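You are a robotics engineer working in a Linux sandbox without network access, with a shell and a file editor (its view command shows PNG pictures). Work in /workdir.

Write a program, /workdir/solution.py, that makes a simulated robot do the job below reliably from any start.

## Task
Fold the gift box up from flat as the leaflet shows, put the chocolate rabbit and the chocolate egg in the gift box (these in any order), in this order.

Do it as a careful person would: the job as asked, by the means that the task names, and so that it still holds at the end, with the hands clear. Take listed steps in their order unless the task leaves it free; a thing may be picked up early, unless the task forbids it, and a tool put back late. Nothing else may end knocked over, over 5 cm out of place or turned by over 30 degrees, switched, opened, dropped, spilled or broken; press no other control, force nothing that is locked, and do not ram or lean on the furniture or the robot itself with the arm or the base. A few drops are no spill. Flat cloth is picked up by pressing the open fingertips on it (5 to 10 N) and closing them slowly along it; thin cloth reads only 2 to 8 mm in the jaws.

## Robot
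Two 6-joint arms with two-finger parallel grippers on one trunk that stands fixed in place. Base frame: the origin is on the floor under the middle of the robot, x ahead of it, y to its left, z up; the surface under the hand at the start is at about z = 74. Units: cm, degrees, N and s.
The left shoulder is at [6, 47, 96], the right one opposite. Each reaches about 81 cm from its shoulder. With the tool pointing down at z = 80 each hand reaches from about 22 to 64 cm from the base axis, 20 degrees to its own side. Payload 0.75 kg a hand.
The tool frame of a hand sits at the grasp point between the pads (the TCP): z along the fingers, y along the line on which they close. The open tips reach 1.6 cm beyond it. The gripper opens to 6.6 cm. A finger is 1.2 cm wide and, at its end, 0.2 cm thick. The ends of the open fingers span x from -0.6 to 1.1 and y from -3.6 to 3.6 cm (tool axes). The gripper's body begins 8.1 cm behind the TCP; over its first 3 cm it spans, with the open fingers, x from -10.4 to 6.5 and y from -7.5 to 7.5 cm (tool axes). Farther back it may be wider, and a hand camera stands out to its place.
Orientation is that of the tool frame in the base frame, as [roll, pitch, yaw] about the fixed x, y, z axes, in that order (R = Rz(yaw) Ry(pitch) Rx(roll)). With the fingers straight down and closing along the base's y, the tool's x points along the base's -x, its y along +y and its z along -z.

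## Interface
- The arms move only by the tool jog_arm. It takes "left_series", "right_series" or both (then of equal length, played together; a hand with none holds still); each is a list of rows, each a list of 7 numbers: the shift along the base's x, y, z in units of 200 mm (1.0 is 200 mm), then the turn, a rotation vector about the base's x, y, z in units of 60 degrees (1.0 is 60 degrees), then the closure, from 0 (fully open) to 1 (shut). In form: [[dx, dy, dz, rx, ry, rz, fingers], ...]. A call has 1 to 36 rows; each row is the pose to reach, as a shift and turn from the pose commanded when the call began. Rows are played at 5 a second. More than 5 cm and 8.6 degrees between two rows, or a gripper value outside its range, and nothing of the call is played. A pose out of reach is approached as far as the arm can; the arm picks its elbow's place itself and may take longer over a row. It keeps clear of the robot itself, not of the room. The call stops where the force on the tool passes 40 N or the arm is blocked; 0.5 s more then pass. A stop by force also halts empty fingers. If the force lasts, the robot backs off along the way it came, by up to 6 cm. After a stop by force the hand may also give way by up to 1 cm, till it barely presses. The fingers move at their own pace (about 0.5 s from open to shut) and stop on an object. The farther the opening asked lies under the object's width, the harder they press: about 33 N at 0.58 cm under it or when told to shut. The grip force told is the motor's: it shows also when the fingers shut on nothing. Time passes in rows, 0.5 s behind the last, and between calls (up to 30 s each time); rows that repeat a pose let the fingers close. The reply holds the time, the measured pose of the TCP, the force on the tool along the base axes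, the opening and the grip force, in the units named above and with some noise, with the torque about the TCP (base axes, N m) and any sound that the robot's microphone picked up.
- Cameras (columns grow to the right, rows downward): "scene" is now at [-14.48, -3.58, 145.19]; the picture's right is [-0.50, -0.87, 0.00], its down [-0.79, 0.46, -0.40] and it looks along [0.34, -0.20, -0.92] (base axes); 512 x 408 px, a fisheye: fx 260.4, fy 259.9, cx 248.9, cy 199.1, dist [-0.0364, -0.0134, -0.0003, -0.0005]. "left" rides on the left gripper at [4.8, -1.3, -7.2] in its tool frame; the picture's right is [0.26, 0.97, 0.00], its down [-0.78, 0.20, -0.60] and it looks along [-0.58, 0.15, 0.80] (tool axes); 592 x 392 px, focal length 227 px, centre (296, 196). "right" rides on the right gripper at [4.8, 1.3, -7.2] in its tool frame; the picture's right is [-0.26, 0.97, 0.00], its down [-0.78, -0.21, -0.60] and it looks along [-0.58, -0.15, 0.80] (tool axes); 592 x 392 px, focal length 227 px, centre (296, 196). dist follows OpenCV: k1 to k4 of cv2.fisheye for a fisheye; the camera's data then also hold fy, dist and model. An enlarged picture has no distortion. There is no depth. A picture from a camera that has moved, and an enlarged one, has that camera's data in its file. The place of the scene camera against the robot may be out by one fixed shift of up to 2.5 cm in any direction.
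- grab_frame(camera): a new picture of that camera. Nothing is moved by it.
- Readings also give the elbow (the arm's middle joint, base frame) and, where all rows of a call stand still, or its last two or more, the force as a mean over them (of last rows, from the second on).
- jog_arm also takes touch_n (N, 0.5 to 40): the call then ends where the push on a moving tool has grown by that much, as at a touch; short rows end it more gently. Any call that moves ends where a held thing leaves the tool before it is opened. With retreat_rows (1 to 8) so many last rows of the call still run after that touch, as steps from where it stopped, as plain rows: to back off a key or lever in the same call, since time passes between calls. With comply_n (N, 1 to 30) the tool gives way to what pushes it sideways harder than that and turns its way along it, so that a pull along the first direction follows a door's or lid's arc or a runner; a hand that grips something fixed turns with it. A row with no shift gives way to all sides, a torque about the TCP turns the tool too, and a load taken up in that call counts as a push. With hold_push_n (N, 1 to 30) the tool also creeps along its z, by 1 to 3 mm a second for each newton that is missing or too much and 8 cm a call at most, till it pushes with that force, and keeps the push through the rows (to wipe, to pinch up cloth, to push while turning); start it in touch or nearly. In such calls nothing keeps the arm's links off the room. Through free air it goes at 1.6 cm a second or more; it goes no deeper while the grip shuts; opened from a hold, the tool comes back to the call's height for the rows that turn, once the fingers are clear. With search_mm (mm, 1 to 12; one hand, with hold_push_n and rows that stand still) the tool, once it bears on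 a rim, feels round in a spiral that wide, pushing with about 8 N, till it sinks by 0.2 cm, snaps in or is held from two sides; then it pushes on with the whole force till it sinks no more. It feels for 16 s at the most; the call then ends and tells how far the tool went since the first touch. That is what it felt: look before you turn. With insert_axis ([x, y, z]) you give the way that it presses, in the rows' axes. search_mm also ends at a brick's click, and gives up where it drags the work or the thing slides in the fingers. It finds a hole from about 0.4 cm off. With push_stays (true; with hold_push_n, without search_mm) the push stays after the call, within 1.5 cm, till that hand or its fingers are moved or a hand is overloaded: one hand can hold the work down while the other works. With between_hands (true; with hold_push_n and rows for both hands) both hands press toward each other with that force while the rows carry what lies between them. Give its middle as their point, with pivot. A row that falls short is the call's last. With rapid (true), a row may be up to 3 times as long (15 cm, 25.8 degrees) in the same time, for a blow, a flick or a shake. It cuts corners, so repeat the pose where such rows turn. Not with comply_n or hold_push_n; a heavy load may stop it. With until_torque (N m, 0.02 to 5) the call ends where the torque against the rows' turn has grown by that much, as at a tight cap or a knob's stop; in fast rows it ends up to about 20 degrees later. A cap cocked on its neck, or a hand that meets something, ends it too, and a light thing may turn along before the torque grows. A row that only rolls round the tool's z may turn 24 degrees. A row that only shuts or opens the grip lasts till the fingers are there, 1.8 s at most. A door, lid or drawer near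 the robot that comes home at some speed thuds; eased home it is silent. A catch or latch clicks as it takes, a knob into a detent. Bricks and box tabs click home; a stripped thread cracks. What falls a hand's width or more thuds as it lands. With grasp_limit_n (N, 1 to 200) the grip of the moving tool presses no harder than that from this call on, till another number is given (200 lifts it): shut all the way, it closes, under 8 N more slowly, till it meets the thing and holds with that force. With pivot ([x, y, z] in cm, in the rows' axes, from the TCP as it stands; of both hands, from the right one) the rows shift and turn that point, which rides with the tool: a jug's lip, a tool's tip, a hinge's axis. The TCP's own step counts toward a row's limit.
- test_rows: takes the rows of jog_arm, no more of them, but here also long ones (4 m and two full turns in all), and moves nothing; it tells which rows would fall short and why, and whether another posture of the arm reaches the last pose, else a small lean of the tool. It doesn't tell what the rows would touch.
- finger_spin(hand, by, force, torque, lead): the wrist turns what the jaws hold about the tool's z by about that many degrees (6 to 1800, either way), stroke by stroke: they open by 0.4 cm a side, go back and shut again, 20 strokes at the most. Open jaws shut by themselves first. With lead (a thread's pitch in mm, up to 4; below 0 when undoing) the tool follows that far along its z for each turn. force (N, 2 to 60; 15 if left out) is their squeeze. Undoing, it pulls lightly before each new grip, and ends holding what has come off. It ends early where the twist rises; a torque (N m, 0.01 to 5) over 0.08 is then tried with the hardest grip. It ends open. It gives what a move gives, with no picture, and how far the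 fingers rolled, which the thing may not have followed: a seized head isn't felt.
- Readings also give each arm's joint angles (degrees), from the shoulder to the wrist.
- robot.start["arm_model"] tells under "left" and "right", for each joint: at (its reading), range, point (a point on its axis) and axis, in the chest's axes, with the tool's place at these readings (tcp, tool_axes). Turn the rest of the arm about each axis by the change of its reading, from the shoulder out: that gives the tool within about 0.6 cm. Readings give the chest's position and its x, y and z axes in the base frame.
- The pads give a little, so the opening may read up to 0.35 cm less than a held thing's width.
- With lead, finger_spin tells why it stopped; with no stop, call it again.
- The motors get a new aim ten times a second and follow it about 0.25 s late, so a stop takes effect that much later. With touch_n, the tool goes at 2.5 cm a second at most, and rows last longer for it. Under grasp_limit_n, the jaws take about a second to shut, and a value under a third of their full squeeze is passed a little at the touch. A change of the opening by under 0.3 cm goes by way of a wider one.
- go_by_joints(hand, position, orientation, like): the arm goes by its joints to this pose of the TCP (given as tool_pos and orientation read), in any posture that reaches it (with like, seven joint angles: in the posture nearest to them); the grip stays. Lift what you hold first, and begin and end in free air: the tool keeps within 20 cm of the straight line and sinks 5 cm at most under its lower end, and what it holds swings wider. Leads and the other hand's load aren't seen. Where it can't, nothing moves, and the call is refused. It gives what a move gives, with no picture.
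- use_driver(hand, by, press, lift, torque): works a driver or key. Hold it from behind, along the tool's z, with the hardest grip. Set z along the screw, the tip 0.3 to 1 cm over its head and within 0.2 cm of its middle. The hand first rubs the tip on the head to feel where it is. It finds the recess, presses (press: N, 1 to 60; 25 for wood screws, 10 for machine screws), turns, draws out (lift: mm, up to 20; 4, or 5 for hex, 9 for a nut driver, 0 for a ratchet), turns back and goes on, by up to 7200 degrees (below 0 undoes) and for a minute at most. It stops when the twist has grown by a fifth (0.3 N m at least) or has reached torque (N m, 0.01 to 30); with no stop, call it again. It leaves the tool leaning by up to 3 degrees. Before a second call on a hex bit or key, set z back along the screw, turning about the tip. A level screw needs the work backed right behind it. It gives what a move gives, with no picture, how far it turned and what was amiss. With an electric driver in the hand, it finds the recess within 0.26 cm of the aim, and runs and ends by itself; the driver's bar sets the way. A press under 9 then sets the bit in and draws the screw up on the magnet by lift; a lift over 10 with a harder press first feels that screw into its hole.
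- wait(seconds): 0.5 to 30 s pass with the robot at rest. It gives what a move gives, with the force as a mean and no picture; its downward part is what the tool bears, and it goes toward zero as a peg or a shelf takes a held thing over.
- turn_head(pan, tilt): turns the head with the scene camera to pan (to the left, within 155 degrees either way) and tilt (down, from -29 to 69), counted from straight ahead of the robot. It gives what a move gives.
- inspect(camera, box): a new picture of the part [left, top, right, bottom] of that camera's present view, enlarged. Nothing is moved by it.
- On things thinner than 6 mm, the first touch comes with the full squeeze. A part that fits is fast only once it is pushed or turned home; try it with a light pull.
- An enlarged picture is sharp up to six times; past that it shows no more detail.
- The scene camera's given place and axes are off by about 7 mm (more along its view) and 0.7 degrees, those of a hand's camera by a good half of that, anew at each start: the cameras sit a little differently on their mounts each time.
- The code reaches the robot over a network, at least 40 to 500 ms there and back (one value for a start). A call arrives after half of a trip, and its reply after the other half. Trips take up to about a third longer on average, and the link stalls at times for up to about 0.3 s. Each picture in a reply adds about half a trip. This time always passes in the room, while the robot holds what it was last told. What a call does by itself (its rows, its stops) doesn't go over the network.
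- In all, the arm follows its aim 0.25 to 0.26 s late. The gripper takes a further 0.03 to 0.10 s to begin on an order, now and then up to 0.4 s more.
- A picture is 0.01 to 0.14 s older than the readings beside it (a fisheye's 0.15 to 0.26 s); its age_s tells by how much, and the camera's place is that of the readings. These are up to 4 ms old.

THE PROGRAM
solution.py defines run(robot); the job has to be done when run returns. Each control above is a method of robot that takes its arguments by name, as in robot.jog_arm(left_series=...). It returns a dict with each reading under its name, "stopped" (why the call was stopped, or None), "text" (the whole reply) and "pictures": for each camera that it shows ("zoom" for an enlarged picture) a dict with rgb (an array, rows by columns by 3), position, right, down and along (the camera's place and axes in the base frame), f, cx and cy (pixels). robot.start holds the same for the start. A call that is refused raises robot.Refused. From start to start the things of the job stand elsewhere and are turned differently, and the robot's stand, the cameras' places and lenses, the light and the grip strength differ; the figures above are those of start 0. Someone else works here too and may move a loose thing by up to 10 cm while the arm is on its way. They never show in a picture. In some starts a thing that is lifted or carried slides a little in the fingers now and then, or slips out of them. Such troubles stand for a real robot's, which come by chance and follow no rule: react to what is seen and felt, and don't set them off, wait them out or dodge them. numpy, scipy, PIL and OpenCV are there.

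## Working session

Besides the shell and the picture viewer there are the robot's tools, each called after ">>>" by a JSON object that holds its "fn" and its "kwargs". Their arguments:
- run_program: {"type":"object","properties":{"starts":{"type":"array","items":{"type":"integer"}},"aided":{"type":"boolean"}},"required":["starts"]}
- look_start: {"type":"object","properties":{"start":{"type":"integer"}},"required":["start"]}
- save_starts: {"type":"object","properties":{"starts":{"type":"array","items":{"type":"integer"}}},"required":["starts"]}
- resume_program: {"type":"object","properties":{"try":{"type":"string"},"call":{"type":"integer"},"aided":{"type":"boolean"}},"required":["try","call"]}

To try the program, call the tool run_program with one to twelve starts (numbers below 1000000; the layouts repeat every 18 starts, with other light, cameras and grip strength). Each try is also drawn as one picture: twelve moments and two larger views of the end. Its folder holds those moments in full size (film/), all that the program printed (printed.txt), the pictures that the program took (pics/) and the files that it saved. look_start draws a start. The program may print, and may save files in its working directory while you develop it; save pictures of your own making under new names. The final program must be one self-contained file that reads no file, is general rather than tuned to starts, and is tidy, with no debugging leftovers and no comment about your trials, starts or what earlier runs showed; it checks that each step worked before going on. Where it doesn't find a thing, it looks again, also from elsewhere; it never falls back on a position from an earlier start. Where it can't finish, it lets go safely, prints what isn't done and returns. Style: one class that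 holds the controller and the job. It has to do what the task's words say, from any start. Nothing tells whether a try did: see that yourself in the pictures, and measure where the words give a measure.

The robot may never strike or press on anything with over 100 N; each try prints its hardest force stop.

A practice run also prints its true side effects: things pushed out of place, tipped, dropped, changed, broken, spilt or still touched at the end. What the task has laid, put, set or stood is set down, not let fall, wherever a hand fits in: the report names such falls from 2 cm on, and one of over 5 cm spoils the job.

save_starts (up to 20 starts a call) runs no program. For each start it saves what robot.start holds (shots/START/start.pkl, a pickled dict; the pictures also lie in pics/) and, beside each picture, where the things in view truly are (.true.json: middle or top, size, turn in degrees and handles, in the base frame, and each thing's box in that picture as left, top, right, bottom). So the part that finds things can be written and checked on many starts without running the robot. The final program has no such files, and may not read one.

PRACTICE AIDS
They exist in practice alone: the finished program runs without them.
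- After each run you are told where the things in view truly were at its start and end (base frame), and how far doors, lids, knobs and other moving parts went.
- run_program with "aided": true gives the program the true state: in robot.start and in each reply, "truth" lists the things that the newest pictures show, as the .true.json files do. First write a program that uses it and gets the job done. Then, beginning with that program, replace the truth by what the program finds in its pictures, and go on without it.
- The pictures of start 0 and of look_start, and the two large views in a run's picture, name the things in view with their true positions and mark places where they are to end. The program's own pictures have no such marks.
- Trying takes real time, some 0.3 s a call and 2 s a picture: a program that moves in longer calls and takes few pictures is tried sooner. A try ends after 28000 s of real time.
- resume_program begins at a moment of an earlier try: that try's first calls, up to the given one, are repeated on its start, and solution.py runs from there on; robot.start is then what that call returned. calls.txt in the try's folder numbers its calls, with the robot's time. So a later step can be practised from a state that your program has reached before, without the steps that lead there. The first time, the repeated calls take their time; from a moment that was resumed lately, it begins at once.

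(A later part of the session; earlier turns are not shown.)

```bash
cd /workdir; cat dev/p5_job.py
```

```text
    # ------------------------------------------------------------ the chocolates

    def sight(self, picture, name):
        """Note where a picture shows a chocolate on the table; gives it, or None."""
        for thing in find_chocolates(picture, self.middle):
            if thing.name == name and self.leaflet_gap([[*thing.place, TABLE]]) > 1:
                self.things[name] = thing
                return thing
        return None

    def find(self, name):
        """Look for a chocolate where it last was, then all over the mat, then through the hands' cameras."""
        self.stand_aside()
        seen, views = None, [(self.things[name].place, (13, 13))] if name in self.things else []
        for middle, reach in views + [((42, y), (24, 26)) for y in (25, -25, 0)]:
            seen = seen or self.sight(self.zoom(middle, reach), name)
        if not seen or seen.place[0] < DECK_SHADOW:
            near = self.things[name].place if name in self.things else self.middle[:2]
            seen = self.search(lambda picture: self.sight(picture, name), near) or seen
        if not seen:
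            raise RuntimeError(f"the {name} is nowhere to be seen")
        return seen

    def obstacles(self, name):
        """Balls on the edges of the box and in the other chocolate."""
        edges = np.vstack([np.linspace(corners, np.roll(corners, 1, 0), 12).reshape(-1, 3)
                           for _, corners in panels(self.folds)])
        edges = self.middle + edges[edges[:, 2] > 1.5] @ turn(Z * self.yaw).T
        others = [placed_balls(thing)[0] for other, thing in self.things.items() if other != name]
        return np.vstack([np.c_[edges, np.full(len(edges), CARD / 2)], *others])

    def plan_grasp(self, thing, place, yaw, elbow):
        """How to take a chocolate to a place, gripped along a yaw there (if any), with room and the least lean."""
        balls, grip = placed_balls(thing)
        around, head = self.obstacles(thing.name), balls[balls[:, 2] > grip[2] + 3]
        hover = np.r_[grip[:2], max((balls[:, 2] + balls[:, 3]).max() + 3, TABLE + 8.5)]
        near_side = 1 if thing.place[1] + place[1] > 2 * self.middle[1] else -1
        turns = [0] if yaw is None else (yaw - thing.yaw) % 180 - np.array([0, 180])
        best = None
        for lean in (0, 10, 20, 30):
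            for k, heading, spin in product(SIDES, range(0, 360 if lean else 1, 30),
                                            (thing.yaw + 90) % 180 - np.array([0, 180])):
                axes = oriented(turn(Z * (spin + heading)) @ X * lean, spin)
                uneven = OPEN / 2 * abs(axes[2, 1])  # how much lower one fingertip is than their middle
                point = np.r_[grip[:2], TABLE + 1.2 + uneven]
                tips = axes @ np.subtract(TIP, PADS)
                room = min(self.clearance(k, point + tips, axes, OPEN, around),
                           self.clearance(k, hover + tips + 1.5 * Z, axes, OPEN, elbow=elbow),
                           hand_gap(point - axes @ PADS, axes, 5, head) + 1)
                for angle in turns if room > -1 else ():
                    if max(abs(spin), abs(spin + angle)) > 155:
                        continue
                    there = self.clearance(k, np.r_[place, point[2] + CARD] + turn(Z * angle) @ tips,
                                           turn(Z * angle) @ axes, 5.6, around)
                    score = (min(room, there + 0.5, 1) - lean / 30 - uneven - (abs(spin) + abs(angle)) / 900
                             + 0.3 * k * near_side)
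                    if min(room, there) > -1 and (best is None or score > best.score):
                        best = SimpleNamespace(k=k, hover=hover, point=point, axes=axes, turn=angle, score=score)
            if best and best.score > 0.95 - lean / 30:
                break
        return best

    def pick(self, name, place, yaw):
        """Grip a chocolate, after a close look from above it; gives the grasp."""
        thing = self.things[name]
        for _ in range(4):
            grasp = self.plan_grasp(thing, place, yaw, 38) or self.plan_grasp(thing, place, yaw, 20)
            if grasp is None:
                raise RuntimeError(f"no hand has room to take the {name}")
            k = self.worker = grasp.k
            self.hands[k].point = PADS
            turning = [np.clip(grasp.hover[0], 32, 42), grasp.hover[1], TABLE + 18]
            self.drive({k: [(turning, grasp.axes, OPEN), (grasp.hover + 1.5 * Z,), (grasp.hover,)]},
                       step=3.5, degrees=7, free=True)
            seen = self.sight(self.hand_picture(k), name)
            if seen and np.linalg.norm(seen.place - thing.place) < 2 and abs(sin(seen.yaw - thing.yaw)) < sin(25):
                break
            self.stand_aside()
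            thing = seen or self.find(name)
        else:
            raise RuntimeError(f"the {name} is not where it seemed to be")
        change = (seen.yaw - thing.yaw + 90) % 180 - 90
        grasp.axes, grasp.turn = turn(Z * change) @ grasp.axes, grasp.turn - change
        grasp.point[:2] = seen.place
        self.drive({k: [(np.r_[seen.place, grasp.hover[2] - 1.5], grasp.axes)]}, step=1, free=True)
        gaps = [np.linalg.norm(now.place - seen.place) for now in find_chocolates(self.hand_picture(k), self.middle)
                if now.name == name]
        if min(gaps, default=0) > 2:
            raise RuntimeError(f"the {name} has moved")
        self.grip(name, grasp)
        return grasp

    def grip(self, name, grasp):
        """Shut the fingers on a chocolate with their tips grazing the table: higher up, it is squeezed out."""
        k = grasp.k
        self.drive({k: [(grasp.point + 1.2 * Z,)]}, step=1.2, free=True)
        if self.tip(k)[2] > grasp.point[2] + 2:
            raise RuntimeError(f"the fingers do not get down beside the {name}")
        self.graze(k, grasp.point)
        self.set_jaws(k, 0, rows=10, grasp_limit_n=GENTLE)
        self.drive({k: [(self.aim(k) + 0.3 * Z,)]}, {k: np.zeros(3)}, step=0.15, dwell=4)
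        grasp.width = self.width(k)
        if grasp.width < 3.5:
            raise RuntimeError(f"the fingers have missed the {name}")

    def carry(self, name, grasp, place):
        """Carry a gripped chocolate to above a place: low over the table, and higher only over what is in the way."""
        k, around = grasp.k, self.obstacles(name)
        line = np.linspace(grasp.point[:2], place, int(np.linalg.norm(place - grasp.point[:2]) / 2) + 2)
        apart = np.linalg.norm(line[:, None] - around[:, :2], axis=2) - around[:, 3]
        lifts = 1.5 + (around[:, 2] + around[:, 3] - TABLE - 2 * (apart - 6).clip(0)).max(1, initial=0)
        roomy = [x > DECK + 12 and self.leaflet_gap([[x + 12, y, TABLE + 10]]) > 0 for x, y in line[1:-1]]
        parts = np.cumsum([0, *roomy, 1]) / (sum(roomy) + 1)
        self.carried = name, grasp
        self.drive({k: [(grasp.point + lifts[0] * Z,)]}, step=1, dwell=5)
        if self.width(k) < grasp.width - 0.25:
            self.carried = None
            self.graze(k, grasp.point)
            raise RuntimeError(f"the {name} is slipping out of the fingers")
        self.drive({k: [(np.r_[point, grasp.point[2] + lift], turn(Z * grasp.turn * part) @ grasp.axes)
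                        for point, lift, part in zip(line, lifts, parts)]}, free=True)

    def put(self, name, grasp, place, floor):
        """Set the carried chocolate down on a floor of that height and draw the hand off it."""
        k, point = grasp.k, np.r_[place, grasp.point[2] + floor]
        self.drive({k: [(np.r_[place, self.aim(k)[2]],), (point + Z,)]}, step=1.2, free=True)
        if self.width(k) < 3.5:
            raise RuntimeError(f"the {name} has slipped out of the fingers")
        self.carried = None
        self.graze(k, point)
        self.set_jaws(k, min(OPEN, self.width(k) + 1.4), rows=6)
        self.things[name].place = place
        self.drive({k: [(point + 10 * Z,)]}, {k: [np.zeros(3)]}, step=1.5, grasp_limit_n=200)

    def put_back(self):
        """Take the carried chocolate back to where it lay, if the fingers still hold it."""
        (name, grasp), self.carried = self.carried, None
        k, place = grasp.k, grasp.point[:2]
        self.set_jaws(k, 0, grasp_limit_n=GENTLE)
        if self.width(k) > grasp.width - 0.5:
            height = grasp.hover[2] if self.aim(k)[2] > grasp.point[2] + 2 else self.aim(k)[2]
            self.drive({k: [(np.r_[self.aim(k)[:2], height],), (np.r_[place, height], grasp.axes)]}, free=True)
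            self.put(name, grasp, place, 0)

    def in_the_way(self, name, place):
        """Whether a chocolate at a place would be touched as the blank is brought in and folded."""
        margin, work = ((4.5, (18, 28)), (9, (24, 36)))[name == "rabbit"]
        for part in np.linspace(0, 1, 5):
            middle = self.middle[:2] + part * ([WORK_X, WORK_Y] - self.middle[:2])
            own = np.abs((place - middle) @ turn(Z * self.yaw * (1 - part))[:2, :2])
            if np.linalg.norm((own - [HALF_WIDTH + WALL, FLAP_EDGE]).clip(0)) < margin:
                return True
        return bool(np.all(np.abs(place - [WORK_X - 1.5, WORK_Y - 2]) < work))

    def park(self, name):
        """Stand a chocolate at the nearest place that is out of the way."""
        thing, other = self.find(name), self.obstacles(name)[:, :2]
        places = [place for place in map(np.array, product(np.arange(36.0, 47, 2), np.arange(-46.0, 47)))
                  if not any(self.in_the_way(name, place + [0, y]) for y in (-2.5, 2.5))
                  and np.linalg.norm(other - place, axis=1).min(initial=np.inf) > 10]
        if not places:
            raise RuntimeError(f"there is no place for the {name} to wait")
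        place = min(places, key=lambda place: np.linalg.norm(place - thing.place))
        grasp = self.pick(name, place, None)
        self.carry(name, grasp, place)
        self.put(name, grasp, place, 0)

    def in_the_box(self, name):
        return bool(np.all(np.abs(self.own(LEFT, np.r_[self.things[name].place, TABLE])[:2]) < (4.3, 6.8)))

    def stow(self, name):
        """Set a chocolate into the end of the box that is farther from the other one."""
        def berth():
            return self.spot(end, 0, 4 - overhang, 0)[:2]

        other = next(thing for other, thing in self.things.items() if other != name)
        end, overhang = max(SIDES, key=lambda k: np.linalg.norm(self.spot(k, 0, 4, 0)[:2] - other.place)), 0
        grasp, yaw = self.pick(name, berth(), self.yaw), self.yaw
        balls, grip = placed_balls(self.things[name])
        along = (balls[:, :3] - grip) @ turn(Z * grasp.turn).T @ self.own_axes(end)[:, 1]
        overhang = ((along + balls[:, 3]).max() + (along - balls[:, 3]).min()) / 2
        self.glance()
        self.carry(name, grasp, berth())
        if self.glance():
            self.drive({grasp.k: [(np.r_[berth(), self.aim(grasp.k)[2]],
                                   turn(Z * (self.yaw - yaw)) @ self.hands[grasp.k].axes)]}, free=True)
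        self.put(name, grasp, berth(), CARD)

    # ------------------------------------------------------------ the job

    def until(self, done, step, look, tries=4):
        """Repeat a step until a look shows that it has worked; done and step are told how often it was tried."""
        for tried in range(tries + 1):
            if done(tried):
                return
            if tried == tries:
                raise RuntimeError(f"it did not work in {tries} tries")
            try:
                step(tried)
            except RuntimeError as trouble:
                print(f"trying again: {trouble}")
                self.back_off()
            look()

    def look(self):
        """Measure where the box lies and how its panels stand."""
        self.stand_by()
        self.locate_box()
        near_wall = self.folds["wall", RIGHT]
        self.folds = measure_folds(self.picture, self.middle, self.yaw, self.folds)
        if self.middle[0] < 34 and near_wall < 36:  # the deck hides its edge
            self.folds["wall", RIGHT] = near_wall

    def clear_space(self):
        """Move the chocolates that are in the way of the folding."""
        picture = self.zoom((42, 0), (20, 44))
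        for name in CHOCOLATES:
            self.sight(picture, name)
            if self.in_the_way(name, self.things[name].place):
                self.until(lambda _: not self.in_the_way(name, self.things[name].place),
                           lambda _: self.park(name), lambda: self.find(name))
                self.stand_by()
                self.locate_box()

    def fold(self, angle, wanted, place, *steps):
        """Bring the box to a place and fold on it until a picture shows the wanted angle, or nearly so on repeats."""
        def attempt(tried):
            self.clear_space()
            self.bring_box(place, 1 if tried < 2 else 0.55)
            for step in steps:
                step()

        self.until(lambda tried: angle() >= wanted * (1 - 0.03 * tried), attempt, self.look, tries=5)

    def move_in(self):
        self.clear_space()
        self.bring_box(self.wall_place(False))
        self.calibrate()

    def fold_walls(self):
        far, near = self.wall_place(False), self.wall_place(True)
        self.fold(lambda: self.folds["wall", RIGHT], 8, far,
                  lambda: self.crease(LEFT), self.look, lambda: self.bring_box(near))
        self.fold(lambda: self.folds["wall", LEFT], 7, near, lambda: self.crease(RIGHT))
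        self.fold(lambda: self.folds["wall", RIGHT], 86, near, lambda: self.raise_wall(RIGHT))
        self.fold(lambda: self.folds["wall", LEFT], 86, far, lambda: self.raise_wall(LEFT))

    def fold_corners(self):
        def ears(k):
            return min(self.folds["ear", k, side] for side in SIDES)

        place = self.end_place(1.2, 1.7, 4)
        for k in SIDES:
            self.fold(lambda: ears(k), 15, place, lambda: self.fold_ears(k, 30))
            self.fold(lambda: self.folds["flap", k], 25, place, lambda: self.bend_flap(k))
        for k in SIDES:
            self.fold(lambda: ears(k), 60, place, lambda: self.fold_ears(k, 90))
        self.fold(lambda: min(self.folds["wall", k] for k in SIDES), 82, self.end_place(2.5, 4, 9),
                  lambda: self.right_walls(RIGHT))

    def fold_end(self, k):
        def roll():
            self.line_up(k, UPRIGHT)
            self.hold(-k, 0, 3.3)
            if self.folds["end", k] < 12:
                self.lift_end(k)
            self.roll_end(k)
            self.latch(k)

        def latched_angle():
            return self.folds["end", k] if self.clicks[k] and self.folds["flap", k] >= 100 else 0

        place = self.end_place(2.5, 4, 9)
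        self.fold(lambda: self.folds["flap", k], 70, place, lambda: self.curl_flap(k))
        self.fold(latched_angle, 75, place, roll)

    def put_in(self, name):
        def look():
            self.find(name)
            self.spot_box(self.middle)

        look()
        self.until(lambda _: self.in_the_box(name), lambda _: self.stow(name), look, tries=6)

    def find_all(self):
        for name in CHOCOLATES:
            self.find(name)
        self.table_edge = find_table_edge(self.zoom((30, 0), (12, 44)))
        self.locate_box()

    def job(self):
        steps = [("find the box", self.survey),
                 ("set the hands by the box", self.calibrate),
                 ("find the chocolates", self.find_all),
                 ("bring the blank within reach", self.move_in),
                 ("raise the long walls", self.fold_walls),
                 ("fold the ears in", self.fold_corners),
                 ("fold and latch the left end", lambda: self.fold_end(LEFT)),
                 ("fold and latch the right end", lambda: self.fold_end(RIGHT)),
                 ("put the egg into the box", lambda: self.put_in("egg")),
                 ("put the rabbit into the box", lambda: self.put_in("rabbit"))]
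        for _ in range(3):
            try:
                while steps:
                    steps[0][1]()
                    steps.pop(0)
                print("Done: the box is folded and latched, and both chocolates are in it.")
                return
            except RuntimeError as trouble:
                print(f"Could not {steps[0][0]}: {trouble}.")
                self.back_off()
        print(f"Not done: {'; '.join(what for what, _ in steps)}.")
```

```bash
cd /workdir; cat dev/p3_motion.py
```

```text
class GiftBoxRobot:
    """The controller of the two arms and the job."""

    def __init__(self, robot):
        self.robot = robot
        self.reading = robot.start
        self.hands = {k: self.new_hand(NAMES[k]) for k in SIDES}
        self.scene = None  # the scene camera's data with the head turned to the work
        self.scene_shift = np.zeros(3)
        self.calibrated_at = np.zeros(3)
        self.picture = None  # the newest close picture of the box
        self.middle, self.yaw = np.array([WORK_X, 0.0, TABLE]), 0.0
        self.leaflet, self.table_edge = None, 0
        self.folds = {**{(name, k): 0 for name in ("wall", "end", "flap") for k in SIDES},
                      **{("ear", k, side): 0 for k in SIDES for side in SIDES}}
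        self.things = {}  # the chocolates as they were last seen
        self.worker = LEFT  # the hand that works while the other one holds the box
        self.carried = None  # the name and grasp of the chocolate in the working hand
        self.clicks = {k: 0 for k in SIDES}  # of the tabs at each end
        self.resync()

    # ------------------------------------------------------------ moving the arms

    def new_hand(self, name):
        model, chest = self.reading["arm_model"][name], np.array(self.reading["chest position"])
        axis = np.array(model["axis"])[JOINTS]
        u, _, v = np.linalg.svd(np.array(model["tool_axes"]).T)
        arm = SimpleNamespace(at=np.array(model["at"])[JOINTS], range=np.array(model["range"])[JOINTS],
                              point=np.array(model["point"])[JOINTS] + chest, tcp=model["tcp"] + chest,
                              axis=axis / np.linalg.norm(axis, axis=1, keepdims=True), axes=u @ v)
        return SimpleNamespace(name=name, arm=arm, point=TIP, opening=OPEN,
                               error=np.zeros(3), twist=np.eye(3), mount=np.zeros(3), mount_turn=np.zeros(3))

    def call(self, control, **arguments):
        try:
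            reply = getattr(self.robot, control)(**arguments)
        except self.robot.Refused as refusal:
            self.resync(False)
            raise RuntimeError(f"{control} was refused: {refusal}") from refusal
        self.reading = {**self.reading, **reply}
        heard = [line for line in reply["text"].splitlines() if line.startswith("heard")]
        self.clicks[self.worker] += "".join(heard).count("click")
        return reply

    def read_pose(self, k):
        name = NAMES[k]
        axes = Rotation.from_euler("xyz", self.reading[name + "_orientation"], degrees=True).as_matrix()
        return np.array(self.reading[name + "_tool_pos"]), axes

    def read_joints(self, k):
        guess = np.array(self.reading[NAMES[k] + "_joint angles"])[JOINTS]
        return inverse(self.hands[k].arm, *self.read_pose(k), guess)[0]

    def width(self, k):
        return self.reading[NAMES[k] + "_grip_width"]

    def tip(self, k):
        """Where the hand's working point has got to."""
        hand, (tcp, axes) = self.hands[k], self.read_pose(k)
        return tcp + hand.error + axes @ hand.twist @ hand.point

    def aim(self, k):
        """Where the hand's working point is meant to be."""
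        hand = self.hands[k]
        return hand.tcp + hand.axes @ hand.point

    def rest_command(self, k):
        """The command that the robot holds after it has stopped a call."""
        arm, q = self.hands[k].arm, self.read_joints(k)
        return forward(arm, q + sag(arm, q) + BAND * AT_REST)[:2]

    def resync(self, stopped=True):
        """Go on from where the hands are; only a stop changes the pose that the robot holds them at."""
        for k, hand in self.hands.items():
            tcp, axes = self.read_pose(k)
            hand.tcp, hand.axes, hand.q = tcp + hand.error, axes @ hand.twist, self.read_joints(k)
            hand.drag, hand.push = AT_REST.copy(), np.zeros(3)
            if stopped:
                hand.sent, hand.trim, hand.gain = self.rest_command(k), np.zeros(3), 1

    def joints_for(self, k, tcp, axes):
        hand = self.hands[k]
        return inverse(hand.arm, tcp - hand.error, axes @ hand.twist.T, hand.q)

    def plan(self, k, way, step, degrees):
        """Fine steps (TCP, axes, opening) through waypoints (point, axes, opening); None keeps a value."""
        hand = self.hands[k]
        point, (tilt, spin), opening = self.aim(k), tilt_and_spin(hand.axes), hand.opening
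        steps = []
        for waypoint in way:
            target, axes, width = (*waypoint, None, None)[:3]
            target = point if target is None else np.asarray(target, float)
            new_tilt, new_spin = (tilt, spin) if axes is None else tilt_and_spin(axes)
            opening = opening if width is None else width
            angle = np.hypot(np.linalg.norm(new_tilt - tilt), new_spin - spin)
            count = max(1, int(np.ceil(max(np.linalg.norm(target - point) / step, angle / degrees) - 1e-6)))
            for part in np.arange(1, count + 1) / count:
                axes = oriented(tilt + (new_tilt - tilt) * part, spin + (new_spin - spin) * part)
                steps.append((point + (target - point) * part - axes @ hand.point, axes, opening))
            point, tilt, spin = target, new_tilt, new_spin
        return steps

    def commands(self, k, steps, pushes, loading):
        """What to ask of the soft joints so that the hand follows the steps and exerts the pushes.

        Each joint is led by its sag, by its friction band in the way it moves (or, when loading,
        in the way it pushes) and by the torque that the push needs.
        """
        hand, rows = self.hands[k], []
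        for (tcp, axes, opening), push in zip(steps, pushes):
            q, reached = self.joints_for(k, tcp, axes)
            if not reached:
                self.resync(False)
                raise RuntimeError(f"the {hand.name} hand does not reach that far")
            jacobian = forward(hand.arm, q)[2]
            lever = 0.573 * jacobian[:3] + np.cross(jacobian[3:].T, axes @ hand.point / 100).T
            strain = lever.T @ push / STIFFNESS
            hand.drag = np.clip(strain / 0.2 if loading else hand.drag + (q - hand.q) / 0.08, -1, 1)
            hand.q, hand.tcp, hand.axes, hand.push = q, tcp, axes, push
            tcp, axes, _ = forward(hand.arm, q + sag(hand.arm, q) + BAND * hand.drag + strain)
            rows.append((tcp + hand.trim, axes, opening))
        return rows

    def within_limits(self, series):
        """The same series with rows put in wherever a step is longer than the robot takes."""
        last = {k: self.hands[k].sent for k in series}
        result = {k: [] for k in series}
        for rows in zip(*series.values()):
            moves = {k: (row[0] - last[k][0], turn_of(row[1] @ last[k][1].T)) for k, row in zip(series, rows)}
            count = max(int(max(np.linalg.norm(shift) / 4.8, np.linalg.norm(angle) / 8.3)) + 1
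                        for shift, angle in moves.values())
            for (k, (shift, angle)), row in zip(moves.items(), rows):
                result[k] += [(last[k][0] + shift * part, turn(angle * part) @ last[k][1], row[2])
                              for part in np.arange(1, count + 1) / count]
                last[k] = row
        return result

    def play(self, series, **options):
        """Send series of commands to the robot; raises RuntimeError if it stops short of their end."""
        slips = 0
        while any(series.values()):
            series = self.within_limits(series)
            rows = {NAMES[k] + "_series": [
                [*map(float, (tcp - self.hands[k].sent[0]) / 20),
                 *map(float, turn_of(axes @ self.hands[k].sent[1].T) / 60), float(1 - opening / OPEN)]
                for tcp, axes, opening in series[k][:36]] for k in series}
            reply = self.call("jog_arm", **rows, **options)
            stop, played = reply["stopped"], 36
            if stop and "held thing" in stop and slips < 4 and not self.carried:
                # Card that shifts in the jaws ends the call like this: take the rows up again.
                slips, row = slips + 1, re.search(r"row (\d+)", stop)
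                played, count = max(0, int(row.group(1)) - 2) if row else 0, len(next(iter(series.values())))
                for k, hand in self.hands.items():
                    series.setdefault(k, [(*hand.sent, hand.opening)] * count)
                    hand.sent, hand.gain = (self.rest_command(k)[0] + hand.trim, self.rest_command(k)[1]), 1
            else:
                for k in series:
                    *self.hands[k].sent, self.hands[k].opening = series[k][:played][-1]
                if stop or "short" in reply["text"]:
                    self.resync("commanded pose is now" in reply["text"])
                    raise RuntimeError(stop or "a hand fell short of its pose")
            series = {k: commands[played:] for k, commands in series.items()}

    def drive(self, ways, pushes=None, step=2.5, degrees=5.5, dwell=0, loading=False, free=False, **options):
        """Move hands along ways in the base frame while their pushes change to the given ones.

        A push is one force, reached at the end, or a force for each step.
        A move through free air also trims away what the hand still misses by.
        """
        series = {}
        for k, way in ways.items():
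            steps = self.plan(k, way, step, degrees)
            steps += steps[-1:] * (2 if free else dwell)
            old = self.hands[k].push
            new = np.asarray((pushes or {}).get(k, old), float)
            if new.ndim == 1:
                new = np.linspace(old, new, len(steps) + 1)[1:]
            series[k] = self.commands(k, steps, [*new, *[new[-1]] * len(steps)], loading)
        count = max(map(len, series.values()))
        self.play({k: rows + rows[-1:] * (count - len(rows)) for k, rows in series.items()}, **options)
        for k in ways if free else ():
            hand = self.hands[k]
            miss = self.aim(k) - self.tip(k)
            hand.trim = hand.trim + (1 if np.linalg.norm(miss) > 0.9 else hand.gain) * np.clip(miss, -1.5, 1.5)
            hand.gain = 0.5

    def touch(self, sides, surface=None):
        """Let the fingertips bear lightly on what is under them; a known surface corrects the hands' heights."""
        self.drive({k: [(None,)] * 3 for k in sides}, {k: -5 * Z for k in sides}, loading=True)
        for k in sides:
            hand, (tcp, axes) = self.hands[k], self.read_pose(k)
            if surface is not None:
                ends = [[TIP[0] + x, y * (hand.opening / 2 + 0.2), TIP[2]] for x in (-0.6, 0.6) for y in (-1, 1)]
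                lowest = (tcp + hand.error + ends @ (axes @ hand.twist).T)[:, 2].min()
                hand.error = hand.error + Z * np.clip(TABLE + surface - lowest, -0.6, 0.6)
            hand.tcp = np.r_[hand.tcp[:2], tcp[2] + hand.error[2]]
            hand.q = self.joints_for(k, hand.tcp, hand.axes)[0]

    def bear_down(self, k, force):
        """Press with a force, and leave the joints in the middle of their friction so that they keep it."""
        self.drive({k: [(None,)] * 4}, {k: -force * Z}, loading=True)
        self.hands[k].drag = np.zeros(6)
        self.drive({k: [(None,)]})

    def set_jaws(self, k, opening, rows=3, **options):
        self.drive({k: [(None, None, opening)] * rows}, **options)

    # ------------------------------------------------------------ moving about the box

    def own_axes(self, k):
        return turn(Z * self.yaw) * [k, k, 1]

    def spot(self, k, *place):
        return self.middle + self.own_axes(k) @ place

    def own(self, k, point):
        return (point - self.middle) @ self.own_axes(k)

    def facing(self, k, lean_x, lean_y, spin):
        return turn(Z * self.yaw) @ turn(Y * k * lean_x) @ turn(-X * k * lean_y) @ turn(Z * k * spin) @ DOWN

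    def way(self, k, *points):
        """Waypoints from points (x, y, z[, attitude[, opening]]) in the hand's own coordinates."""
        points = [(*point, None, None) for point in points]
        return [(self.spot(k, *p[:3]), p[3] and self.facing(k, *p[3]), p[4]) for p in points]

    def work(self, k, *points, push=None, brace=None, **options):
        """Move one hand in its own coordinates; brace is a new push for the other hand, in that one's."""
        ways, pushes = {k: self.way(k, *points)}, {}
        if push is not None:
            pushes[k] = np.array(push) @ self.own_axes(k).T
        if brace is not None:
            ways[-k], pushes[-k] = [(None,)] * min(3, len(points)), self.own_axes(-k) @ brace
        self.drive(ways, pushes, **options)

    def line_up(self, k, attitude, opening=OPEN):
        """Turn the working hand to an attitude and the other one to hold the box, both well above it."""
        self.worker = k
        for hand in self.hands.values():
            hand.point = TIP
        self.drive({k: self.way(k, (0, 15, 11, attitude, opening)), -k: self.way(-k, (0, 11, 11, HOLDING, 0))},
                   degrees=7, free=True)
        self.confirm_box()

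    def best_attitude(self, k, place, attitudes, opening, room=0.7):
        """The first of some attitudes in which the hand has room at a place, or else the one with the most."""
        return max(attitudes, key=lambda attitude: min(room, self.clearance(
            k, self.spot(k, *place), self.facing(k, *attitude), opening)))

    def hold(self, k, x, y, attitude=HOLDING):
        """Pin the card to the table with the shut fingers."""
        self.work(k, (x, y, 8, attitude, 0), (x, y, 1.5), free=True)
        self.work(k, (x, y, CARD + 0.15), step=0.5)
        self.touch([k], CARD)
        self.bear_down(k, 17)
        self.confirm_box()

    def sink(self, k, point, heights):
        """Lower the working point from one height over a point to the next, until the hand stays behind."""
        allowed = 0.35
        for height in heights:
            self.drive({k: [(point + height * Z,)]}, step=0.5, dwell=1)
            lag = self.tip(k)[2] - self.aim(k)[2]
            if lag > allowed:
                break
            allowed = min(0.35, lag + 0.22)

    def graze(self, k, point):
        """Lower the working point to about a point, until the fingertips barely bear on what is under them."""
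        self.sink(k, point, (0.6, 0.3, 0, -0.3, -0.6))
        self.drive({k: [(np.r_[point[:2], self.tip(k)[2]],)] * 2}, {k: -0.5 * Z}, loading=True)

    def feel_table(self, k, x, y, heights=(0.45, 0.05), surface=0):
        """Set the working fingertip on the table; gives the height at which it just clears it."""
        self.sink(k, self.spot(k, x, y, 0), heights)
        self.touch([k], surface)
        return self.aim(k)[2] - TABLE + 0.05

    def rise(self, height):
        """Take the pushes off and lift the hands straight up toward a height, as far as they reach with ease."""
        if any(hand.push.any() for hand in self.hands.values()):
            self.drive({k: [(None,)] * 2 for k in SIDES}, {k: np.zeros(3) for k in SIDES})
        ways = {}
        for k, hand in self.hands.items():
            for lift in np.arange(TABLE + height - self.aim(k)[2], 0.5, -2):
                if self.joints_for(k, hand.tcp + (lift + 3) * Z, hand.axes)[1]:
                    ways[k] = [(self.aim(k) + lift * Z,)]
                    break
        if ways:
            self.drive(ways)

    def back_off(self):
        """Get clear of the work after a move was cut short: the working hand first, then the one that holds."""
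        for k in (self.worker, -self.worker) * 2:
            try:
                if self.carried:
                    self.put_back()
                self.set_jaws(k, min(OPEN, self.width(k) + 1.5), grasp_limit_n=200)
                above = np.r_[self.aim(k)[:2], max(self.aim(k)[2], TABLE + 10)]
                self.drive({k: [(above + Z,), (above,)]}, {k: [np.zeros(3)]}, step=1.5, free=True)
            except RuntimeError as trouble:
                print(f"backing off: {trouble}")

    def stand_by(self):
        """Let go of the box and rest the hands beside it, where they hide nothing of it."""
        self.rise(9)
        ways = {}
        for k, hand in self.hands.items():
            hand.point = TIP
            x, y, z = self.own(k, self.aim(k))
            ways[k] = self.way(k, (x / 2, max(y, 13), max(z, 12))) + [
                (np.array([WORK_X, WORK_Y + 21 * k, TABLE + 14]), oriented(-X * k * RESTING[1], 0))]
        self.drive(ways, step=3.5, degrees=7)

    def stand_aside(self):
        """Hold the hands high and wide apart, so that the scene camera sees the whole mat."""
        for hand in self.hands.values():
            hand.point = TIP
        self.rise(14)
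        self.drive({k: [(np.array([33, 39 * k, TABLE + 27]), DOWN)] for k in SIDES}, step=3.5, degrees=7)

    def leaflet_gap(self, points):
        """How far points stay from the leaflet: a board 42 cm wide that leans back from its foot."""
        if self.leaflet is None:
            return np.inf
        foot, yaw = self.leaflet
        x, y, z = ((np.asarray(points) - foot) @ turn(Z * yaw)).T
        return np.max([z * sin(19) - x * cos(19), np.abs(y) - 21.5, z - 27, x - 20], 0).min()

    def clearance(self, k, point, axes, opening, balls=np.zeros((0, 4)), elbow=22):
        """The room that a hand with its tips at a point has from deck, leaflet and balls; -inf out of its reach."""
        hand, tcp = self.hands[k], point - axes @ TIP
        toward = tcp - hand.arm.point[0]
        heading = -k * np.degrees(np.arctan2(toward[1], toward[0]))
        q, reached = inverse(hand.arm, tcp, axes, [heading, 25, 70, 0, 70, heading + k * tilt_and_spin(axes)[1]])
        if not reached or q[2] < elbow or np.abs(q[3:]).max() > 165:
            return -np.inf
        points = tcp + hand_shape(opening) @ axes.T
        deck_gap = points[:, 0].min() - hand.error[0] - DECK
        return min(deck_gap, self.leaflet_gap(points), hand_gap(tcp, axes, opening, balls))

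    # ------------------------------------------------------------ looking

    def frame(self, camera):
        return self.call("grab_frame", camera=camera)["pictures"][camera]

    def zoom(self, middle, reach):
        """An enlarged scene picture of the table within a reach (along x, along y) of a point."""
        corners = [[middle[0] + a * reach[0], middle[1] + b * reach[1], TABLE + z]
                   for a in (-1, 0, 1) for b in (-1, 0, 1) for z in (0, 6)]
        pixels = project(moved_camera(self.scene, self.scene_shift), corners).clip(0, self.scene["rgb"].shape[1::-1])
        box = [int(value) for value in (*pixels.min(0), *pixels.max(0))]
        return moved_camera(self.call("inspect", camera="scene", box=box)["pictures"]["zoom"], self.scene_shift)

    def hand_picture(self, k):
        """A picture of the hand's camera, with the camera's place set right."""
        hand, picture, (tcp, axes) = self.hands[k], self.frame(NAMES[k]), self.read_pose(k)
        rotation, tip = axes @ hand.mount_turn, tcp + axes @ TIP
        arm = picture["position"] - tip
        return moved_camera(picture, turn(rotation) @ arm - arm + axes @ hand.mount + hand.error, rotation)

    def search(self, sight, near):
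        """Look about through the hands' cameras, beginning near a place, until sight finds something in a picture."""
        posts = [(np.array([x, k * y]), k, spin) for x, spin in ((30, 90), (39, 0)) for k in SIDES for y in (6, 22, 38)]
        for place, k, spin in sorted(posts, key=lambda post: np.linalg.norm(post[0] - near)):
            view = np.r_[place, TABLE + 18], oriented(-X * k * RESTING[1], k * spin), OPEN
            if self.clearance(k, *view) > 1:
                self.drive({k: [view]}, step=3.5, degrees=7, free=True)
                seen = sight(self.hand_picture(k))
                self.stand_aside()
                if seen:
                    return seen
        return None

    def sight_box(self, picture):
        """Note where a picture shows the box's floor; gives the scale at which it shows, or None."""
        dots = find_dots(picture, self.middle)
        if dots is None:
            return None
        self.middle, self.yaw, scale = floor_pose(picture, *dots)
        self.picture = picture
        return scale

    def spot_box(self, near):
        """Sight the box near a place, and once more if it lies off the middle of that picture."""
        scale = self.sight_box(self.zoom(near, (13, 22)))
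        if scale and np.linalg.norm(self.middle[:2] - near[:2]) > 3:
            scale = self.sight_box(self.zoom(self.middle, (13, 22)))
        return scale

    def glance(self):
        """Follow the box between the hands, if enough of its floor shows; tells whether it has moved far."""
        picture = self.zoom(self.middle, (11, 15))
        dots = find_dots(picture, self.middle)
        if dots is None:
            return False
        middle, yaw, _ = floor_pose(picture, *dots)
        far = np.linalg.norm(middle - self.middle) > 1.5 or abs(yaw - self.yaw) > 8
        if far and len(dots[0]) < 11:
            return False
        self.middle, self.yaw = middle, yaw
        return far

    def confirm_box(self):
        if self.glance():
            raise RuntimeError("the box has moved")

    def locate_box(self):
        """Measure where the box lies; if it is not where it was, search the mat with the hands aside."""
        scale = self.spot_box(self.middle)
        if scale is None:
            self.stand_aside()
            for near in (self.middle, *[np.array([x, y]) for x in (34, 50) for y in (0, -22, 22)]):
                scale = scale or self.spot_box(near)
        if scale is None and self.search(self.sight_box, self.middle[:2]):
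            scale = self.spot_box(self.middle)
        if scale is None:
            raise RuntimeError("the box is nowhere to be seen")
        return scale

    def survey(self):
        """Find the box and the leaflet."""
        self.rise(29)
        self.stand_aside()
        self.call("turn_head", pan=0, tilt=55)
        self.scene = self.frame("scene")
        scale = self.locate_box()
        self.scene_shift[2] += (self.scene["position"][2] - TABLE) * (1 / scale - 1)
        self.locate_box()
        for reach in ((17, 40), (22, 48)):
            self.leaflet = self.leaflet or find_leaflet(self.zoom((56, 0), reach))

    def view_errors(self, k):
        """Look at the dots at three spins; gives the camera's mount error and how the hand is shifted and turned."""
        pictures, poses, shifts, turns = [], [], [], []
        for spin in (90, 0, -90):
            views = [(self.middle + [x, k * y, 10], oriented(-X * k * lean, k * spin))
                     for y, lean in ((2, 22), (6, 22), (9, 30), (13, 32), (17, 32)) for x in (0, -3, 3, -7, 7)]
            view = next((view for view in views if self.clearance(k, *view, OPEN, elbow=50) > 1), None)
            if view is None:
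                continue
            self.drive({k: [(view[0] + 3 * Z, view[1], OPEN), view]}, step=3.5, degrees=7, free=True)
            picture, (tcp, axes) = self.frame(NAMES[k]), self.read_pose(k)
            found = find_dots(picture, self.middle)
            if found is None:
                continue
            pixels, dots = found[0], self.middle + found[1] @ turn(Z * self.yaw).T
            fit = least_squares(lambda x: (project(moved_camera(picture, x[:3], x[3:]), dots) - pixels).ravel(),
                                np.zeros(6), loss="soft_l1", f_scale=0.5)
            arm = tcp + axes @ TIP - picture["position"]
            shift = fit.x[:3] + turn(fit.x[3:]) @ arm - arm
            if np.std(fit.fun) < 1.5 and np.linalg.norm(shift) < 5:
                pictures.append(picture)
                poses.append((tcp, axes))
                shifts.append(shift)
                turns.append(fit.x[3:] @ axes)
        mount = mount_error(pictures, *poses[0]) if len(pictures) >= 2 else None
        if mount is None:
            return None
        return mount, np.mean([shift - axes @ mount for shift, (_, axes) in zip(shifts, poses)], 0), np.mean(turns, 0)

    def calibrate(self):
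        """Tie the hands and their cameras to the scene camera by the dots that all of them see.

        The hands' errors change with the arms' posture, so the result holds only near the place of the box.
        """
        if np.linalg.norm(self.middle - self.calibrated_at) < 6:
            return
        self.stand_aside()
        found = {}
        for k in SIDES:
            self.worker = k
            for _ in range(3):
                found[k], seen = self.view_errors(k), self.middle
                self.stand_aside()
                self.locate_box()
                if found[k] is not None and np.linalg.norm(self.middle - seen) < 0.3:
                    break
            else:
                raise RuntimeError(f"the {NAMES[k]} hand's camera does not see the box")
        offset = (found[LEFT][1] + found[RIGHT][1]) * [0.5, 0.5, 0]
        for k, hand in self.hands.items():
            hand.mount, hand.error, hand.mount_turn = found[k][0], found[k][1] - offset, found[k][2]
            hand.twist = turn(Z * hand.mount_turn[2])
        self.resync(False)
        self.scene_shift = self.scene_shift - offset
        self.middle = self.calibrated_at = self.middle - offset
        if self.leaflet:
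            self.leaflet = self.leaflet[0] - offset, self.leaflet[1]
```

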